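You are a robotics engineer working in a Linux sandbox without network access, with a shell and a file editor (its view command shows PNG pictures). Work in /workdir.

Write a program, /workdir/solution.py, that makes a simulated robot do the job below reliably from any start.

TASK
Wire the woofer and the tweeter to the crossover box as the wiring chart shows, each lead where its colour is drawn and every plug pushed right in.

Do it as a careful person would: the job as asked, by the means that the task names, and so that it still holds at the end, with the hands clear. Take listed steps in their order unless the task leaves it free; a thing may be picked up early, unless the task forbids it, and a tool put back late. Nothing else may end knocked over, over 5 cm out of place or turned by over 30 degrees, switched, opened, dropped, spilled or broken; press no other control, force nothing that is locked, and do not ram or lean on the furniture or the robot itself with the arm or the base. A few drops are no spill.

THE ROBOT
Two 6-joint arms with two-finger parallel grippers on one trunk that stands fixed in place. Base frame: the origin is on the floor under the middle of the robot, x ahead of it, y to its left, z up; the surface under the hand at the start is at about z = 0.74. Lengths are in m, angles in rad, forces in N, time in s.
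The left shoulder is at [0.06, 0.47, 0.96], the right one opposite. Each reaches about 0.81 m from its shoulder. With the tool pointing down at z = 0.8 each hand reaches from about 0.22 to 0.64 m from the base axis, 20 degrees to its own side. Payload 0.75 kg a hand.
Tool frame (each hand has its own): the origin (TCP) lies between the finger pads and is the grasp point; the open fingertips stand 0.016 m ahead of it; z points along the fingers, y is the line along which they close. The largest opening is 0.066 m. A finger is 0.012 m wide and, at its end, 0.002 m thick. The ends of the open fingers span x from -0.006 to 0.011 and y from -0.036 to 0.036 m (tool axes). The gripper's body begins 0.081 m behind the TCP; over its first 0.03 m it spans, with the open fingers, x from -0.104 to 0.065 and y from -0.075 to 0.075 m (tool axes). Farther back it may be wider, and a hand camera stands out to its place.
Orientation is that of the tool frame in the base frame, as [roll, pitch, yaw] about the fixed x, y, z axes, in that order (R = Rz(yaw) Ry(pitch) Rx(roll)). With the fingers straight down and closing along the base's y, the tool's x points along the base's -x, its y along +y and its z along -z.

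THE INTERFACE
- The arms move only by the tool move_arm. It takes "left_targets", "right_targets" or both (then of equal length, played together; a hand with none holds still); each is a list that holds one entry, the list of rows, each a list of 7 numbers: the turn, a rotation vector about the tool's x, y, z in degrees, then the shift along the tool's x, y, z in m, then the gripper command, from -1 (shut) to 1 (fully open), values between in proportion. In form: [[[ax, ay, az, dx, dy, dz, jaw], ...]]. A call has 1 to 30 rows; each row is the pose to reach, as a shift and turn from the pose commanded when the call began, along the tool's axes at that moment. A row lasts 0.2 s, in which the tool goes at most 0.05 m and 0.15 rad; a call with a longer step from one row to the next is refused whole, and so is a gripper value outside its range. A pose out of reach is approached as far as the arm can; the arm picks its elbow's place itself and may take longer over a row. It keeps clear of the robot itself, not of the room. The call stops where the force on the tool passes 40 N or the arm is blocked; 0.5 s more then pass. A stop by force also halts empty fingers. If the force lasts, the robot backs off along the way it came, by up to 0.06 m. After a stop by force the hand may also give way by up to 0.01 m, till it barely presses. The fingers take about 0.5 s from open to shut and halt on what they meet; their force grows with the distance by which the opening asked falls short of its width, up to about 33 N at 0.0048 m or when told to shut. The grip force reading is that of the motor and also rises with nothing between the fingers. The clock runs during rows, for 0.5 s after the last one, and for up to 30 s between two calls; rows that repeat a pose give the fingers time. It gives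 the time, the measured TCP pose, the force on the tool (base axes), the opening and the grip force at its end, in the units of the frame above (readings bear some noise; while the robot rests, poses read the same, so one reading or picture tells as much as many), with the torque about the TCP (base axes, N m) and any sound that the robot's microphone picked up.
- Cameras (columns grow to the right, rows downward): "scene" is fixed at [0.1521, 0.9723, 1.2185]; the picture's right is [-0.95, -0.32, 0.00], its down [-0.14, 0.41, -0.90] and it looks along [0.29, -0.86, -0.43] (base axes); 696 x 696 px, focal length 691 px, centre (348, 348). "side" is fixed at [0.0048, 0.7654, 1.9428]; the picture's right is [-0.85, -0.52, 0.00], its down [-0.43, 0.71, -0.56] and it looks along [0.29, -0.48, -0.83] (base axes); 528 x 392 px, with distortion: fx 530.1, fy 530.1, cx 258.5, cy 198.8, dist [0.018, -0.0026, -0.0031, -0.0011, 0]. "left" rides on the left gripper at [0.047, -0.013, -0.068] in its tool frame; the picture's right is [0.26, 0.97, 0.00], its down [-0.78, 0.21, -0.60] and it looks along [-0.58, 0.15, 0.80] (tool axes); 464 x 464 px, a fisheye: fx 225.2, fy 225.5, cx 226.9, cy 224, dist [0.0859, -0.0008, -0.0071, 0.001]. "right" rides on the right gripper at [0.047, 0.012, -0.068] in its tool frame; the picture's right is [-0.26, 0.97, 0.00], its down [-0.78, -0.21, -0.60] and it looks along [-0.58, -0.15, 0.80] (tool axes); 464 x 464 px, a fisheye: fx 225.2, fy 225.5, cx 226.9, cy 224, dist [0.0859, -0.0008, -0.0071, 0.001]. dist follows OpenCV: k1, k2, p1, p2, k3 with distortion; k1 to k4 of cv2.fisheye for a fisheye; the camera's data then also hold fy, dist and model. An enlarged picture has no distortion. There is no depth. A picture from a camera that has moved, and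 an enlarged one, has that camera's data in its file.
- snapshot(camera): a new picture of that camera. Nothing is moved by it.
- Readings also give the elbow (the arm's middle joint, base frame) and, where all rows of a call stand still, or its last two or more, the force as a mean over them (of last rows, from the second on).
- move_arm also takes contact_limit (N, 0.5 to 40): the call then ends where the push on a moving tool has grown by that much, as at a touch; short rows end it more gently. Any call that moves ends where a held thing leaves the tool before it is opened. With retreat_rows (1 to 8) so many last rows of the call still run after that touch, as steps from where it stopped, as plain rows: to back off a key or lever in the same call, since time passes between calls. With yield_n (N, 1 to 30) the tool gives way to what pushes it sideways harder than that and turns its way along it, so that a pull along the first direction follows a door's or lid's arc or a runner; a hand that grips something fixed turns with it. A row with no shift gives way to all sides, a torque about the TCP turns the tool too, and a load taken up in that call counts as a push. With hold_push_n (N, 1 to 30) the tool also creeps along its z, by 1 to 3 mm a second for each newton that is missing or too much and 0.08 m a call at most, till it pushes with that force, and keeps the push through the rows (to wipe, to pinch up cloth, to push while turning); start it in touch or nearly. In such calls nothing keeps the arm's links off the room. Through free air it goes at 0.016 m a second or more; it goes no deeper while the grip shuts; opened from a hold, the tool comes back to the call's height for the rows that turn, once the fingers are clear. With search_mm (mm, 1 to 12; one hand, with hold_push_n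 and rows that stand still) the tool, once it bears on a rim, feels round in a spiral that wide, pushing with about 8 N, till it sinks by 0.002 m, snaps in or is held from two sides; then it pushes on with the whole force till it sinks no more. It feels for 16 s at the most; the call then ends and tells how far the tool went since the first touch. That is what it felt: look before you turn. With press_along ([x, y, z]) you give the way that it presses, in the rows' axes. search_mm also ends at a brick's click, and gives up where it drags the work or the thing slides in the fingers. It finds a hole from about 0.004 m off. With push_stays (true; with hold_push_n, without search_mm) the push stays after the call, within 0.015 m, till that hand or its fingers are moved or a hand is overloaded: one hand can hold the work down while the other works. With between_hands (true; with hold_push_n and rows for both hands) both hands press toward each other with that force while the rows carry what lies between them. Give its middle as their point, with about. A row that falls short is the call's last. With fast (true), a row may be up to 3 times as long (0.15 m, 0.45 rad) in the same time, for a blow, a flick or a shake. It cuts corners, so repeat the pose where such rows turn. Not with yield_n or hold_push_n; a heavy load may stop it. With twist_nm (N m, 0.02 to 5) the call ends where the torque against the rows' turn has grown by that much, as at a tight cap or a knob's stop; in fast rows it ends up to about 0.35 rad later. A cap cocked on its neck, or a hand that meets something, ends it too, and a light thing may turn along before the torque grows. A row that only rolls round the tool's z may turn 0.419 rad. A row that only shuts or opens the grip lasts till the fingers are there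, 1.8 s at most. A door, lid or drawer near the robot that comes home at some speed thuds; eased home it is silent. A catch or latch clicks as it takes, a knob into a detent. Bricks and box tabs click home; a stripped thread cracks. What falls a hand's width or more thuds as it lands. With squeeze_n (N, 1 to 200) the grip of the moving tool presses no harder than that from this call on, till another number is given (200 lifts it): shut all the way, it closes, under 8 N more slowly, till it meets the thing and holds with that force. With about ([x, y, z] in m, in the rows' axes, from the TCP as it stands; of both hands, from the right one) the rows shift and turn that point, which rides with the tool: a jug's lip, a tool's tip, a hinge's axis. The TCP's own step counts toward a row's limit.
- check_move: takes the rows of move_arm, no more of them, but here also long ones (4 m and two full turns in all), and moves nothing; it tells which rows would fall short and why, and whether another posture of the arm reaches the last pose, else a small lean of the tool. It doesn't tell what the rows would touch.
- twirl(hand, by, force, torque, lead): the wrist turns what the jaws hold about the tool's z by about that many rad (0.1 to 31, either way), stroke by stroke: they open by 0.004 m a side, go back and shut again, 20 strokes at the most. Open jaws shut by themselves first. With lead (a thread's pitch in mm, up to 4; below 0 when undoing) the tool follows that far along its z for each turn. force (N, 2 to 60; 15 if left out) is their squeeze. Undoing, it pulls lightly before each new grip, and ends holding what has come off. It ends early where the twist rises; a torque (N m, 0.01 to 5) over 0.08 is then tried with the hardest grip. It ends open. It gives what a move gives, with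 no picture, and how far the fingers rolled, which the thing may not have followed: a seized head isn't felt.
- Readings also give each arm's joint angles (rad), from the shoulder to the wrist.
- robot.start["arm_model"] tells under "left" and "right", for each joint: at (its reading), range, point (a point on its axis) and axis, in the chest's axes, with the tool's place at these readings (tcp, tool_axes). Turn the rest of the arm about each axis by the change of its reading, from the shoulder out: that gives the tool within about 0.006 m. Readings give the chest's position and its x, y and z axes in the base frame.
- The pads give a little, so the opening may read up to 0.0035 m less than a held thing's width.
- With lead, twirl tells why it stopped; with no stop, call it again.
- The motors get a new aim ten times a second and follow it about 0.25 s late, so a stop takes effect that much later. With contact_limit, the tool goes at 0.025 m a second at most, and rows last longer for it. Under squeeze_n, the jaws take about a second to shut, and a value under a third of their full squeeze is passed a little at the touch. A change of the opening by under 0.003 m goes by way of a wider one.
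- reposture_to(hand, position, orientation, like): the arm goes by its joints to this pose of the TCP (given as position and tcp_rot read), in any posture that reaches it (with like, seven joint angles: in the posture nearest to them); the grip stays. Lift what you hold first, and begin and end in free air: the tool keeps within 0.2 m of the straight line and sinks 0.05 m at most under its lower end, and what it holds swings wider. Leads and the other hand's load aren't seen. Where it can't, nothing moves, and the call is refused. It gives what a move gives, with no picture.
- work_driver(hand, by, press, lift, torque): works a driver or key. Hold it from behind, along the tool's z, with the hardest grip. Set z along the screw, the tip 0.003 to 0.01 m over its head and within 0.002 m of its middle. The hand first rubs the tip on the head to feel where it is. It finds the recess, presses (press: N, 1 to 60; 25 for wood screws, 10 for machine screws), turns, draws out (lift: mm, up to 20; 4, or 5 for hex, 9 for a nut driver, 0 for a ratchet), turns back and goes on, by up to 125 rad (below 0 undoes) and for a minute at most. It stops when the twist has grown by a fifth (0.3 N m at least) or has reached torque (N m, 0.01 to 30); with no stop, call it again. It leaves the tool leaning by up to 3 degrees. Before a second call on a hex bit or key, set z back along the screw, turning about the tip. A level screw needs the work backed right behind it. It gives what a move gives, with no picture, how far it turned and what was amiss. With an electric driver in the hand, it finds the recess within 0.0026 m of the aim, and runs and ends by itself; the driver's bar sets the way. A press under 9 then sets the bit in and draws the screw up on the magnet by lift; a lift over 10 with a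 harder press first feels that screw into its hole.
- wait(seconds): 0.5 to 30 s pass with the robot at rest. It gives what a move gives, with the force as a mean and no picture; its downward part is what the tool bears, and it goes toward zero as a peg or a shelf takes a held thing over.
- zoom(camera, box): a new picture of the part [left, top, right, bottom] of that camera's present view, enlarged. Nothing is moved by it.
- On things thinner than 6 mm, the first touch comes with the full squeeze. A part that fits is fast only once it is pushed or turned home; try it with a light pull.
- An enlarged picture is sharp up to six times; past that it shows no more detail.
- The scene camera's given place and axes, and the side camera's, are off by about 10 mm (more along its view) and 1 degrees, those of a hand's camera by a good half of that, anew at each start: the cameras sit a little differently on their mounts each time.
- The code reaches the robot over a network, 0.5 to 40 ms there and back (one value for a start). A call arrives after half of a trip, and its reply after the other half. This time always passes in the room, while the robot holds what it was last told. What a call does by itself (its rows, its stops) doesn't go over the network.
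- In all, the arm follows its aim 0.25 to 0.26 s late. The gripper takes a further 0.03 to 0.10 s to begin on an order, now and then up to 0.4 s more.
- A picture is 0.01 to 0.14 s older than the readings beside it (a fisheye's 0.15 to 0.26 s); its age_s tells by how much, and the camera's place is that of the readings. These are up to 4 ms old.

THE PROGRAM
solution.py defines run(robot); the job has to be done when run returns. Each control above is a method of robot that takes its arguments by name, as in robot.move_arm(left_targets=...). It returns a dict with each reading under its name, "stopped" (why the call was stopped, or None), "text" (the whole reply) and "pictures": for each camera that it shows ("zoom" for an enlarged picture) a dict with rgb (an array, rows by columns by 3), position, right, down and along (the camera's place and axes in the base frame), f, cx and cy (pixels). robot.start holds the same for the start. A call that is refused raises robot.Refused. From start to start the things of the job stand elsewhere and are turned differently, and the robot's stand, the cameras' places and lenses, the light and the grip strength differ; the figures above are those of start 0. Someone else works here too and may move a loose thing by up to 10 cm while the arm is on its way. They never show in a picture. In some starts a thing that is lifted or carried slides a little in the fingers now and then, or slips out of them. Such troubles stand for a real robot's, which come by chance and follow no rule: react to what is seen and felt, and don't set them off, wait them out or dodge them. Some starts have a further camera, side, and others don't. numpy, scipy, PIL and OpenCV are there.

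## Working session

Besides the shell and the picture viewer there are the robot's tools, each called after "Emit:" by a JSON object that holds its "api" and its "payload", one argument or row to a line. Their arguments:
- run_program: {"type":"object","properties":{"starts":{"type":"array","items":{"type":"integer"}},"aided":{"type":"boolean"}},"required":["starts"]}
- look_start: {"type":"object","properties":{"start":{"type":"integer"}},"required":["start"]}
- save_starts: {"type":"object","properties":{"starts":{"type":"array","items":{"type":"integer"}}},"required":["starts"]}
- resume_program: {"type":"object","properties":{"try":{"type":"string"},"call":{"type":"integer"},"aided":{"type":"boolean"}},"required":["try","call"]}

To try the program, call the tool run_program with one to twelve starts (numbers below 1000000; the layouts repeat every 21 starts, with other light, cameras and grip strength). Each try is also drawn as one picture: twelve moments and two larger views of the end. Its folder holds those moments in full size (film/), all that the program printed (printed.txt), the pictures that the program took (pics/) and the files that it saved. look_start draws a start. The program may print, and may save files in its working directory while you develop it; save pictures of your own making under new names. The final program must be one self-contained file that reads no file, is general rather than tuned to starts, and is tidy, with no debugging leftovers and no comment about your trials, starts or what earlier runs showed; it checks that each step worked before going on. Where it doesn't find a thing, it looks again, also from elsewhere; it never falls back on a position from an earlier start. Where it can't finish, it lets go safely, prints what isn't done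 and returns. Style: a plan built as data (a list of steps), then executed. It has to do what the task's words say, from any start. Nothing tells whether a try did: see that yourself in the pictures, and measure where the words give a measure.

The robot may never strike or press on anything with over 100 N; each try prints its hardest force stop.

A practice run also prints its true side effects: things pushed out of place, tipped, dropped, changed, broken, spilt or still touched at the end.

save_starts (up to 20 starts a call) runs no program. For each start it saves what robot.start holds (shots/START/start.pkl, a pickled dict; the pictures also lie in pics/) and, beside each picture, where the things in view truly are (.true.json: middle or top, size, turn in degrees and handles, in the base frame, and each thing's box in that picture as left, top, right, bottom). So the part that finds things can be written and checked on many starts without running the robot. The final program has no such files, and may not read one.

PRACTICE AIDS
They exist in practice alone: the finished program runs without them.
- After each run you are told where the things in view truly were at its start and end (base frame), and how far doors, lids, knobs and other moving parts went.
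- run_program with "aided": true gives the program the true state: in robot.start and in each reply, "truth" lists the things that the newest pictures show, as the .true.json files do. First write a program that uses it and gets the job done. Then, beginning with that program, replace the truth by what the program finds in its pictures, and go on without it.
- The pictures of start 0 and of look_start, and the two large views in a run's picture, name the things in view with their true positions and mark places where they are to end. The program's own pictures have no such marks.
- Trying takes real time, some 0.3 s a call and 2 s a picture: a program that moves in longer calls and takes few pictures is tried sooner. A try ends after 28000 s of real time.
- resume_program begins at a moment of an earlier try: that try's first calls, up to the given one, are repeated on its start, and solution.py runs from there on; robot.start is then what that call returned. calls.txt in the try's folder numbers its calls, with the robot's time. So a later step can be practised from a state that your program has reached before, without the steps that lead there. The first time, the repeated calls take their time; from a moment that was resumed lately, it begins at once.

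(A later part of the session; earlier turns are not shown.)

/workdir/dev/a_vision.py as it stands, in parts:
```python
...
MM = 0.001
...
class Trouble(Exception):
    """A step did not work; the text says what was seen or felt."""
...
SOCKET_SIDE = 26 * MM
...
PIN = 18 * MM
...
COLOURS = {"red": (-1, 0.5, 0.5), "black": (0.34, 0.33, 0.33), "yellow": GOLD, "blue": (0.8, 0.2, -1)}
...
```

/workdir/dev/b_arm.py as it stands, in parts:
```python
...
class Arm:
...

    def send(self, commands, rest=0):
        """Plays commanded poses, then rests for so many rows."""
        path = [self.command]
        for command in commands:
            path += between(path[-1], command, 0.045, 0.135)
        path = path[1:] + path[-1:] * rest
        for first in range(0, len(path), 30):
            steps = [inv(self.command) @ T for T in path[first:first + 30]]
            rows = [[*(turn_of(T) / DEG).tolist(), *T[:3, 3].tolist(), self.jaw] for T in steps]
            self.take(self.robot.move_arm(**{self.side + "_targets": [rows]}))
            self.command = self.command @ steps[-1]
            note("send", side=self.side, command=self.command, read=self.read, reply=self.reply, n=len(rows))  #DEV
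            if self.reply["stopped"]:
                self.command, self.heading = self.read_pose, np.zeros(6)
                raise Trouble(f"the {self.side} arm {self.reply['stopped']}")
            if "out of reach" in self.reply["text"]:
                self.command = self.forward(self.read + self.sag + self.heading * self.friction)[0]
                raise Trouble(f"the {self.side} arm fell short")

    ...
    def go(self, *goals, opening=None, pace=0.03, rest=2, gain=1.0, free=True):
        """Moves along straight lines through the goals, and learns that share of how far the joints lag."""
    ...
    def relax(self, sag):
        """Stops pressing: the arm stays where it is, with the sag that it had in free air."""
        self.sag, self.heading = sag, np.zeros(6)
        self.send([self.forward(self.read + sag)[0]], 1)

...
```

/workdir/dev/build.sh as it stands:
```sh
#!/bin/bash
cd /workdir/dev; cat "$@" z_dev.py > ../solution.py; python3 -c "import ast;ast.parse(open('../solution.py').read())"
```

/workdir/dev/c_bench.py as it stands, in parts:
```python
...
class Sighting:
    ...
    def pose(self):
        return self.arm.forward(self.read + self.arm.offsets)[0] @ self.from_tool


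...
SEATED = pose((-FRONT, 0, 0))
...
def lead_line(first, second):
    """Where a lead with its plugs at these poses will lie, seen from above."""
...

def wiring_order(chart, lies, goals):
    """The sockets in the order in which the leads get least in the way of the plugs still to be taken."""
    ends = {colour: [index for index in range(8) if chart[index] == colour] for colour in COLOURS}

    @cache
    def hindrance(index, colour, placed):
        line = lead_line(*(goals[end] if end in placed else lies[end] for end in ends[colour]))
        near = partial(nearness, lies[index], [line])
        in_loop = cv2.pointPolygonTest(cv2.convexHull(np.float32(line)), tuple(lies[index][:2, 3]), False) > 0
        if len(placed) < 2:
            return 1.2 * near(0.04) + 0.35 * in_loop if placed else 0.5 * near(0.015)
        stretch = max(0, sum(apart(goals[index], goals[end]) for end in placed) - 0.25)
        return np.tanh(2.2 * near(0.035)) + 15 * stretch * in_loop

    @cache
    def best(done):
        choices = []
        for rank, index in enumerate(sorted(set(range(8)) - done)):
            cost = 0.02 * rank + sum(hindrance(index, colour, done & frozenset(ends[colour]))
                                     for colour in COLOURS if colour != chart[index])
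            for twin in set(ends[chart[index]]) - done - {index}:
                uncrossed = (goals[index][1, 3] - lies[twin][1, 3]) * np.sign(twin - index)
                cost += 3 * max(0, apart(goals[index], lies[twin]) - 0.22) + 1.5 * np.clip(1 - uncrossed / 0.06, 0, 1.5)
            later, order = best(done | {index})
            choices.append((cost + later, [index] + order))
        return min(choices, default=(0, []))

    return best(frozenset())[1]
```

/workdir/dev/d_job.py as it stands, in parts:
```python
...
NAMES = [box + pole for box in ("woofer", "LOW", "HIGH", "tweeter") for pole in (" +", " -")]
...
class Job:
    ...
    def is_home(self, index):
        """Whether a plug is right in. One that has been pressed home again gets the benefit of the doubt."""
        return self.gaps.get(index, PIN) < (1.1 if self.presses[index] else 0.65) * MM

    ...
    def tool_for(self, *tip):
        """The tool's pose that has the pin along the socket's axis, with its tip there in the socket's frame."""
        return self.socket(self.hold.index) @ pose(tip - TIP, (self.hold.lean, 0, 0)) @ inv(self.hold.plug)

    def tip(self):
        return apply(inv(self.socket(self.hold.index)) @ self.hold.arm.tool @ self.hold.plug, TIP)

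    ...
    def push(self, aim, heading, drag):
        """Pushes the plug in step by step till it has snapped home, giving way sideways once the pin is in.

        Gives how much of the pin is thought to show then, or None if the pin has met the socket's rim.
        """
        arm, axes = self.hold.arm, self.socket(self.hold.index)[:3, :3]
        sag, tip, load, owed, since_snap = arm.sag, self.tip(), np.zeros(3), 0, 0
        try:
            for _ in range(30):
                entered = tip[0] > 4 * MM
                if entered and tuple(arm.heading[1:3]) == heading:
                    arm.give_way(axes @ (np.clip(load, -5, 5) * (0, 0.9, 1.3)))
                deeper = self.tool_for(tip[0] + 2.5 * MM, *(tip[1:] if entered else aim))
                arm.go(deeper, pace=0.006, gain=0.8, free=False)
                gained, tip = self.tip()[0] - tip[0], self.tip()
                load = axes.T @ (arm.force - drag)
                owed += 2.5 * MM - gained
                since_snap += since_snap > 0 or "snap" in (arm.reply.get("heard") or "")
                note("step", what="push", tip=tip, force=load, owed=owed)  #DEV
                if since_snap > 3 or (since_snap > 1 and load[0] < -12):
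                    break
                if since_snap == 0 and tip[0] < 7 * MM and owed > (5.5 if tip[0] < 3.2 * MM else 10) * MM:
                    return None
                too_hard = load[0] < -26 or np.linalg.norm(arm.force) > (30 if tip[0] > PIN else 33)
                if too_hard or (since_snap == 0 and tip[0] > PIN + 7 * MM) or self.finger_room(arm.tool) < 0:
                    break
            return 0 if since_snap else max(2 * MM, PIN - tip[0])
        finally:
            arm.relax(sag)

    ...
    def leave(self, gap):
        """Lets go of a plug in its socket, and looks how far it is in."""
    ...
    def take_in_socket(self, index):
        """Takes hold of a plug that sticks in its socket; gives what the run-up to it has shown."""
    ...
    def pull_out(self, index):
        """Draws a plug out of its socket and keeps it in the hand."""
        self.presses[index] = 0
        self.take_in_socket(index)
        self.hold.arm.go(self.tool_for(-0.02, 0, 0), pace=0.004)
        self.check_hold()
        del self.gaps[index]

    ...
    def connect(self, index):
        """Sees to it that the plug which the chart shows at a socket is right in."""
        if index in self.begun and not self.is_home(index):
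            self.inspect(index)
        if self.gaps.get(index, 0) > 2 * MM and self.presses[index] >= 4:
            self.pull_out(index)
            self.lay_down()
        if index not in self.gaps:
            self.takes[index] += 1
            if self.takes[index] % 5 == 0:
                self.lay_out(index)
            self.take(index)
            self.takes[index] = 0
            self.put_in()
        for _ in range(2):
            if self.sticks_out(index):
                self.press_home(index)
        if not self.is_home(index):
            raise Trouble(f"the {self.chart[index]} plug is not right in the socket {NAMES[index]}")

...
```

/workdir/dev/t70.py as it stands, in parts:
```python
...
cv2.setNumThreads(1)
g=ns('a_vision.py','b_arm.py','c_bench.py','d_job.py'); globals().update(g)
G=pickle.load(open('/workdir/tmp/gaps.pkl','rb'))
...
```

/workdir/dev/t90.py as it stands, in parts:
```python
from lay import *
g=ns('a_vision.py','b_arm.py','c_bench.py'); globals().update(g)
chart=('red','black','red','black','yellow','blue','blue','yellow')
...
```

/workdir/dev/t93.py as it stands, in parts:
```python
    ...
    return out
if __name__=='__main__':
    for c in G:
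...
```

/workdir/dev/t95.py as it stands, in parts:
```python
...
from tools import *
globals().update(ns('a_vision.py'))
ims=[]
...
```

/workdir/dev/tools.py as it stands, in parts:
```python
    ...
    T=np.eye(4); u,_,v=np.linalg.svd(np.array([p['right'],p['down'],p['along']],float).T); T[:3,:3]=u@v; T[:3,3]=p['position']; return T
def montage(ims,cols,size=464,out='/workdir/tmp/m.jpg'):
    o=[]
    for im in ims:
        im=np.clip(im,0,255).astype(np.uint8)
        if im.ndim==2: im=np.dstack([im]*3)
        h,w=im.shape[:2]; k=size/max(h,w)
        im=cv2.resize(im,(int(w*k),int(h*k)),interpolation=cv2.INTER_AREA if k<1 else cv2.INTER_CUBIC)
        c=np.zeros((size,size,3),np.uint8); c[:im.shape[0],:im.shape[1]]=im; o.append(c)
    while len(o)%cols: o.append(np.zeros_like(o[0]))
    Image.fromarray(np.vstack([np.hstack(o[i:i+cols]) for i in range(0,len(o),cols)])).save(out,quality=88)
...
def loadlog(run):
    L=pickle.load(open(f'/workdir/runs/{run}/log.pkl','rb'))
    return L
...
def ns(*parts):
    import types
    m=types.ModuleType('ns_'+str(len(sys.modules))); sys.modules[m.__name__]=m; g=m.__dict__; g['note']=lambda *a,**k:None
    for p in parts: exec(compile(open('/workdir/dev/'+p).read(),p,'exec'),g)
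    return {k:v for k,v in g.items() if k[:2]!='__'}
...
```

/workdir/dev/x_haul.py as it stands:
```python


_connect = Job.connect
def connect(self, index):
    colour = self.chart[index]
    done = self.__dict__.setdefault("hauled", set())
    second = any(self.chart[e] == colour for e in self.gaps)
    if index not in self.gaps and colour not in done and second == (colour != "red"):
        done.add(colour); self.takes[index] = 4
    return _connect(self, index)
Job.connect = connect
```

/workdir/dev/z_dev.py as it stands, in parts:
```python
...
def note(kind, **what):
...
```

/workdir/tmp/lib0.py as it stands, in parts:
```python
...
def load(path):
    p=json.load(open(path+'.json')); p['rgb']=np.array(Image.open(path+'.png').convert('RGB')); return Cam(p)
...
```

```bash
cd /workdir/runs; python3 - <<'E'
import glob,os,re
from collections import defaultdict,Counter
D=defaultdict(list)
for r in sorted(glob.glob('0*_start*')):
    b=int(r[:3]); s=int(r.split('start')[1])
    if b<33 or b in(42,43,44,45,46,47): continue
    p=os.path.join(r,'printed.txt')
    if not os.path.exists(p): continue
    t=[l.strip() for l in open(p) if ':' in l]
    D[s%21].append((r,t))
for k in sorted(D):
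    n=len(D[k]); tr=sum(len(t) for _,t in D[k])
    print(k,n,'runs',tr,'troubles',[len(t) for _,t in D[k]], Counter(l.split(':')[0].replace('the ','').replace('plug in ','') for _,t in D[k] for l in t).most_common(4))
E
```

```text
0 4 runs 3 troubles [0, 3, 0, 0] [('black LOW -', 1), ('blue HIGH -', 1), ('blue tweeter +', 1)]
1 10 runs 12 troubles [1, 1, 1, 1, 1, 3, 2, 1, 0, 1] [('black LOW -', 12)]
2 4 runs 1 troubles [0, 0, 0, 1] [('yellow tweeter -', 1)]
3 6 runs 5 troubles [0, 0, 5, 0, 0, 0] [('black LOW -', 2), ('yellow HIGH +', 1), ('blue HIGH -', 1), ('yellow tweeter -', 1)]
4 4 runs 0 troubles [0, 0, 0, 0] []
5 4 runs 0 troubles [0, 0, 0, 0] []
6 8 runs 7 troubles [0, 6, 0, 1, 0, 0, 0, 0] [('yellow tweeter -', 3), ('black LOW -', 2), ('red woofer +', 1), ('blue HIGH -', 1)]
7 7 runs 1 troubles [0, 1, 0, 0, 0, 0, 0] [('yellow HIGH +', 1)]
8 7 runs 12 troubles [0, 4, 5, 3, 0, 0, 0] [('black LOW -', 9), ('yellow tweeter -', 1), ('black woofer -', 1), ('red LOW +', 1)]
9 9 runs 11 troubles [0, 0, 4, 3, 1, 1, 2, 0, 0] [('black LOW -', 8), ('red woofer +', 1), ('black woofer -', 1), ('blue HIGH -', 1)]
10 5 runs 1 troubles [1, 0, 0, 0, 0] [('black LOW -', 1)]
11 3 runs 0 troubles [0, 0, 0] []
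12 8 runs 27 troubles [4, 3, 1, 3, 1, 3, 9, 3] [('blue HIGH -', 17), ('yellow HIGH +', 6), ('letting go', 2), ('red LOW +', 1)]
13 10 runs 6 troubles [0, 0, 1, 1, 1, 0, 1, 0, 2, 0] [('yellow HIGH +', 4), ('black LOW -', 2)]
14 4 runs 0 troubles [0, 0, 0, 0] []
15 4 runs 0 troubles [0, 0, 0, 0] []
16 4 runs 0 troubles [0, 0, 0, 0] []
17 5 runs 0 troubles [0, 0, 0, 0, 0] []
18 5 runs 0 troubles [0, 0, 0, 0, 0] []
19 5 runs 0 troubles [0, 0, 0, 0, 0] []
20 5 runs 0 troubles [0, 0, 0, 0, 0] []
```

```bash
cd /workdir/dev; cat > t98.py <<'E'
"""the layouts as the program saw them"""
from tools import *
out={}
for r in sorted(glob.glob('/workdir/runs/03[0-5]_start*/log.pkl'),reverse=True):
    run=os.path.basename(os.path.dirname(r)); k=int(run.split('start')[1])%21
    if len(out.get(k,[]))>=4: continue
    L=loadlog(run)
    try:
        pairs=[e for e in L if e['kind']=='pairs'][0]['pairs']
        first=[i for i,e in enumerate(L) if e['kind']=='step' and 'plug' in e.get('name','')][0]
        loose=[e for e in L[:first] if e['kind']=='loose'][-1]['loose']
    except IndexError: continue
    if all(len(v)==2 for v in loose.values()): out.setdefault(k,[]).append((run,pairs,loose))
pickle.dump(out,open('/workdir/tmp/layouts.pkl','wb')); print({k:len(v) for k,v in sorted(out.items())})
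E
python3 t98.py
cat > t99.py <<'E'
from tools import *
globals().update(ns('a_vision.py','b_arm.py','c_bench.py'))
old=ns('a_vision.py','b_arm.py','old/048/c_bench.py')
out=pickle.load(open('/workdir/tmp/layouts.pkl','rb'))
chart=('red','black','red','black','yellow','blue','blue','yellow')
RGB=dict(red=(255,0,0),black=(0,0,0),yellow=(210,170,0),blue=(0,80,255))
def state(entry):
    run,pairs,loose=entry
    goals=[pairs[i//2]@pose((0,SOCKET_SIDE*(1-2*(i%2)),0))@SEATED for i in range(8)]
    lies=[sorted((p for _,p in loose[chart[i]]),key=lambda T:-T[1,3])[int(i!=chart.index(chart[i]))] for i in range(8)]
    return lies,goals
if __name__=='__main__':
  ims=[]
  for k in sorted(out):
    lies,goals=state(out[k][0])
    lines={c:lead_line(*[lies[i] for i in range(8) if chart[i]==c]) for c in COLOURS}
    d=[np.linalg.norm(lines[a][:,None]-lines[b][None],axis=2).min()*1000 for a,b in(('red','black'),('black','yellow'),('yellow','blue'))]
    o0=[''.join(map(str,old['wiring_order'](chart,*state(e)))) for e in out[k]]; o1=[''.join(map(str,wiring_order(chart,*state(e)))) for e in out[k]]
    print(k,np.round(d),sorted(set(o0)),sorted(set(o1)) if o0!=o1 else '')
    im=np.full((180,400,3),255,np.uint8); y0=(goals[3][1,3]+goals[4][1,3])/2; x0=goals[3][0,3]
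    f=lambda P:np.int32(np.c_[200-(P[:,1]-y0)*450,20-(P[:,0]-x0)*450])
    for c in lines: cv2.polylines(im,[f(lines[c][:-12])],False,RGB[c],1,cv2.LINE_AA)
    for i in range(8):
        cv2.circle(im,tuple(f(goals[i][None,:2,3])[0].tolist()),4,RGB[chart[i]],-1); cv2.putText(im,str(i),tuple((f(lies[i][None,:2,3])[0]-(4,3)).tolist()),0,.4,RGB[chart[i]])
    cv2.putText(im,f'{k}: {o0[0]} {o1[0]}',(3,172),0,.45,(0,120,0)); cv2.rectangle(im,(0,0),(399,179),(128,)*3); ims.append(im)
  while len(ims)%4: ims.append(np.zeros_like(im))
  Image.fromarray(np.vstack([np.hstack(ims[i:i+4]) for i in range(0,len(ims),4)])).save('/workdir/tmp/m.jpg',quality=90)
E
python3 t99.py
```

```text
{0: 1, 1: 2, 2: 4, 3: 1, 4: 1, 5: 2, 7: 4, 8: 3, 9: 2, 10: 1, 12: 4, 13: 4, 14: 2, 15: 4, 16: 3, 17: 2, 18: 2, 19: 3, 20: 3}
0 [86. 50. 80.] ['13204756'] 
1 [  1. 162.  78.] ['02134567'] 
2 [158.  43.  38.] ['31204567'] 
3 [59. 21. 44.] ['02134567'] 
4 [76. 42. 59.] ['01324567'] 
5 [ 80.  86. 115.] ['32104567'] 
7 [134.  53. 134.] ['13205674'] 
8 [86. 91. 19.] ['01324567'] 
9 [74. 37. 66.] ['01234567', '01234756'] 
10 [ 2. 74. 50.] ['32104675'] 
12 [79. 13. 37.] ['32104675'] 
13 [93. 34.  2.] ['01326475'] 
14 [60. 94.  1.] ['01325647'] 
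15 [110.  13. 147.] ['20134567'] 
16 [63. 96. 96.] ['01324567'] 
17 [65. 81. 76.] ['03214567'] 
18 [121.   2. 134.] ['13204567'] 
19 [61. 72. 63.] ['32014567', '43201567'] 
20 [94. 34. 31.] ['01324675', '01324756', '03124756'] 
```

View /workdir/tmp/m.jpg

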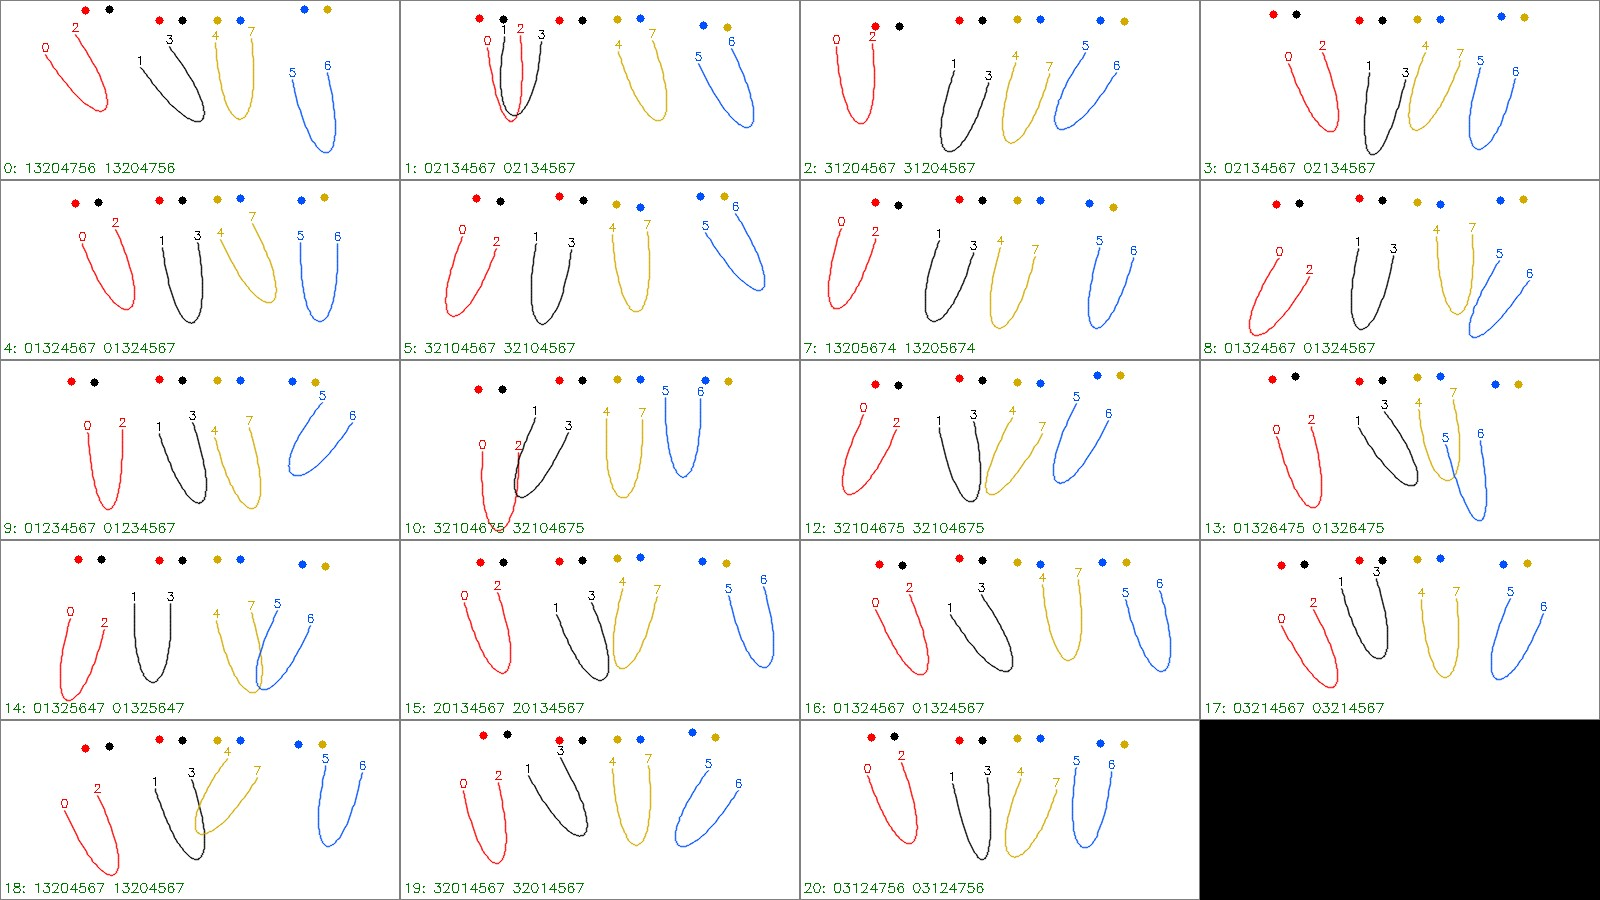

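```bash
cd /workdir/runs; for r in 042_start475 042_start495 042_start496 044_*; do echo "== $r $(( ${r##*start} % 21 ))"; cat $r/printed.txt | cut -c1-140; done; cd ../dev; python3 - <<'E'
from tools import *
for r in sorted(glob.glob('/workdir/runs/04[37]_start*')):
    run=os.path.basename(r)
    L=loadlog(run); S=[e for e in L if e['kind']=='send']
    runs=[e for e in L if e['kind']=='step' and e['what']=='run']; calls={e['call'] for e in L if e['kind']=='step' and e['what'] in('run','push')}
    for e in runs:
        if e['call']+1 not in calls and e['call']+2 not in calls:
            ss=[s for s in S if e['call']<s['call']<=e['call']+2]
            f=lambda s:np.array(s['reply'].get(s['side']+'_mean force',s['reply'][s['side']+'_wrist_force'])).round().astype(int)
            h=[x for x in L if x['kind']=='fit' and x['what']=='hold' and e['call']<x['call']<e['call']+5]
            print(run,e['call'],ss[0]['side'],*[(','.join(map(str,f(s))),s['reply'].get('heard')) for s in ss],[(x['call'],round(x['share'],2)) for x in h])
E
```

```text
== 042_start475 13
All eight plugs are right in.
== 042_start495 12
All eight plugs are right in.
== 042_start496 13
All eight plugs are right in.
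== 044_start480 18
All eight plugs are right in.
== 044_start484 1
All eight plugs are right in.
== 044_start489 6
All eight plugs are right in.
== 044_start493 10
All eight plugs are right in.
== 044_start494 11
All eight plugs are right in.
== 044_start501 18
All eight plugs are right in.
043_start483 93 left ('-5,1,1', None) ('4,-1,-2', 'pop') [(96, np.float64(0.99))]
043_start483 386 left ('-6,5,2', None) ('5,-5,-2', 'pop') [(389, np.float64(1.0))]
043_start483 531 left ('-5,5,2', None) ('15,-6,-5', None) [(534, np.float64(0.71))]
043_start485 102 left ('-5,2,3', None) ('7,-5,-2', 'pop') [(105, np.float64(0.98))]
043_start485 470 left ('-6,4,2', None) ('6,-6,-3', 'pop') [(473, np.float64(1.0))]
043_start485 551 left ('-7,5,2', None) ('6,-5,-2', 'pop') [(554, np.float64(1.0))]
043_start487 199 left ('-4,2,3', None) ('5,-3,-3', 'pop') [(202, np.float64(0.97))]
043_start487 471 right ('-4,-4,3', None) ('5,6,-3', 'pop') [(474, np.float64(1.0))]
043_start487 875 right ('-7,-7,3', None) ('5,6,-3', 'pop') [(878, np.float64(1.0))]
043_start487 1232 right ('-7,-6,2', None) ('6,5,-3', 'pop') [(1235, np.float64(1.0))]
043_start490 96 left ('-7,2,3', None) ('5,-2,-2', 'pop') [(99, np.float64(1.0))]
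043_start490 446 right ('-5,-4,3', None) ('5,6,-3', 'pop') [(449, np.float64(1.0))]
043_start490 596 right ('-5,-3,5', None) ('5,4,-2', 'pop') [(599, np.float64(1.0))]
047_start504 93 left ('-4,1,1', None) ('4,-2,-2', 'pop') [(96, np.float64(1.0))]
047_start504 394 left ('-5,5,2', None) ('5,-5,-2', 'pop') [(397, np.float64(1.0))]
047_start504 553 left ('-5,5,1', None) ('15,-5,-6', None) [(556, np.float64(0.68))]
047_start507 256 left ('-6,4,1', None) ('5,-4,-2', 'pop') [(259, np.float64(1.0))]
047_start507 529 right ('-6,-4,3', None) ('5,4,-3', 'pop') [(532, np.float64(0.98))]
047_start507 716 right ('-7,-6,2', None) ('5,6,-2', 'pop') [(719, np.float64(1.0))]
047_start510 263 left ('-7,1,3', None) ('5,-1,-2', 'pop') [(266, np.float64(0.92))]
047_start510 484 left ('-7,6,2', None) ('6,-6,-3', 'pop') [(487, np.float64(1.0))]
047_start510 577 left ('-6,5,3', None) ('6,-4,-2', 'pop') [(580, np.float64(1.0))]
047_start513 258 left ('-4,2,3', None) ('6,-4,-2', 'pop') [(261, np.float64(0.98))]
047_start513 557 right ('-8,-5,2', None) ('6,5,-2', 'pop') [(560, np.float64(1.0))]
047_start513 657 right ('-7,-5,1', None) ('6,5,-2', 'pop') [(660, np.float64(1.0))]
047_start516 210 left ('-5,5,0', None) ('5,-6,-3', 'pop') [(213, np.float64(0.99))]
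047_start516 528 right ('-7,-7,3', None) ('4,6,-3', 'pop') [(531, np.float64(0.99))]
047_start516 628 right ('-6,-3,3', None) ('3,2,-3', 'pop') [(631, np.float64(0.96))]
047_start520 216 left ('-4,3,2', None) ('5,-4,-2', 'pop') [(219, np.float64(0.98))]
047_start520 470 right ('-3,-2,3', None) ('5,4,-2', 'pop') [(473, np.float64(0.99))]
047_start520 567 right ('-6,-5,2', None) ('5,5,-2', 'pop') [(570, np.float64(1.0))]
```

```bash
cd /workdir/dev; grep -n "^PIN\|^FRONT\|^HALF_WIDTH" a_vision.py; sed -n 528,552p ../runs/050_start525012/calls.txt; python3 - <<'E'
def sub(f,old,new):
    s=open(f).read(); assert s.count(old)==1,(f,old); open(f,'w').write(s.replace(old,new))
sub('c_bench.py','''def wiring_order(chart, lies, goals):
    """The sockets in the order in which the leads get least in the way of the plugs still to be taken."""
    ends = {colour: [index for index in range(8) if chart[index] == colour] for colour in COLOURS}
''','''def hooked_leads(ends, lies):
    """The inner and the outer sockets of each two leads that get wired apart and lie close enough to be hooked."""
    lines = {(first, second): lead_line(lies[first], lies[second]) for first, second in ends}
    return [({left[1], right[0]}, {left[0], right[1]}) for left in lines for right in lines
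            if left[1] < right[0] and np.linalg.norm(lines[left][:, None] - lines[right], axis=2).min() < 0.04]


def wiring_order(chart, lies, goals):
    """The sockets in the order in which the leads get least in the way of the plugs still to be taken.

    Hooked leads drag each other's inner plugs about, and run taut once all their four plugs are in.
    """
    ends = {colour: [index for index in range(8) if chart[index] == colour] for colour in COLOURS}
    hooks = hooked_leads(ends.values(), lies)
''')
sub('c_bench.py','''                                     for colour in COLOURS if colour != chart[index])
''','''                                     for colour in COLOURS if colour != chart[index])
            cost += sum(len(inner - done) * (index in outer) + 2 * (inner | outer <= done) for inner, outer in hooks)
''')
E
python3 t99.py
```

```text
339:PIN = 18 * MM
340:FRONT = 15 * MM
342:HALF_WIDTH = 6 * MM
528 614.8 s zoom
529 615.6 s move_arm
530 617.1 s move_arm
531 618.0 s move_arm
532 618.0 s zoom
533 619.6 s move_arm
534 620.3 s move_arm
535 621.2 s move_arm
536 622.1 s move_arm
537 623.3 s move_arm
538 624.2 s move_arm
539 625.0 s move_arm
540 627.0 s move_arm
541 628.3 s move_arm
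542 629.4 s move_arm
543 631.0 s move_arm
544 633.4 s move_arm
545 633.4 s zoom
546 636.2 s move_arm
547 636.2 s zoom
548 641.1 s move_arm
549 645.4 s move_arm
550 645.5 s zoom
551 648.6 s move_arm
552 648.6 s zoom
0 [86. 50. 80.] ['13204756'] 
1 [  1. 162.  78.] ['02134567'] 
2 [158.  43.  38.] ['31204567'] ['31204567', '34120567']
3 [59. 21. 44.] ['02134567'] ['02341567']
4 [76. 42. 59.] ['01324567'] 
5 [ 80.  86. 115.] ['32104567'] 
7 [134.  53. 134.] ['13205674'] 
8 [86. 91. 19.] ['01324567'] 
9 [74. 37. 66.] ['01234567', '01234756'] ['02341567']
10 [ 2. 74. 50.] ['32104675'] 
12 [79. 13. 37.] ['32104675'] ['43210567']
13 [93. 34.  2.] ['01326475'] ['03264751']
14 [60. 94.  1.] ['01325647'] 
15 [110.  13. 147.] ['20134567'] ['20341567']
16 [63. 96. 96.] ['01324567'] 
17 [65. 81. 76.] ['03214567'] 
18 [121.   2. 134.] ['13204567'] ['34120567']
19 [61. 72. 63.] ['32014567', '43201567'] 
20 [94. 34. 31.] ['01324675', '01324756', '03124756'] ['03412567']
```

```bash
cd /workdir/dev; python3 - <<'E'
def sub(f,old,new):
    s=open(f).read(); assert s.count(old)==1,(f,old); open(f,'w').write(s.replace(old,new))
sub('d_job.py','''        """Draws a plug out of its socket and keeps it in the hand."""
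        self.presses[index] = 0
        self.take_in_socket(index)
        self.hold.arm.go(self.tool_for(-0.02, 0, 0), pace=0.004)
''','''        """Draws a plug out of its socket and keeps it in the hand. A box that slides along instead is pushed back."""
        snapped, self.presses[index] = self.is_home(index), 0
        self.take_in_socket(index)
        arm, sag = self.hold.arm, self.hold.arm.sag
        arm.go(self.tool_for(-4 * MM, 0, 0), pace=0.004, gain=0, free=False)
        note("pulled", heard=arm.reply.get("heard"), tip=self.tip(), force=arm.force)  #DEV
        if snapped and not arm.heard("pop"):
            arm.go(self.tool_for(PIN + 4 * MM, 0, 0), pace=0.004, gain=0, free=False)
            note("pulled", heard=arm.reply.get("heard"), tip=self.tip(), force=arm.force)  #DEV
            arm.relax(sag)
            self.leave(self.gaps[index])
            raise Trouble(f"the {self.chart[index]} plug does not come out of the socket {NAMES[index]}")
        arm.go(self.tool_for(-0.02, 0, 0), pace=0.008)
''')
sub('d_job.py','''since_snap > 0 or "snap" in (arm.reply.get("heard") or "")''','''since_snap > 0 or arm.heard("snap")''')
sub('d_job.py','''if self.takes[index] % 5 == 0:''','''if self.takes[index] % 7 == 0:''')
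sub('b_arm.py','''    def send(self, commands, rest=0):''','''    def heard(self, sound):
        return sound in (self.reply.get("heard") or "")

    def send(self, commands, rest=0):''')
sub('x_haul.py','self.takes[index] = 4','self.takes[index] = 6')
E
./build.sh a_vision.py b_arm.py c_bench.py d_job.py; for s in 537 558 579 600 538 559 580 528 534 540 543 545; do echo -n "$((s%21)) "; done
```

```text
12 12 12 12 13 13 13 3 9 15 18 20 
```

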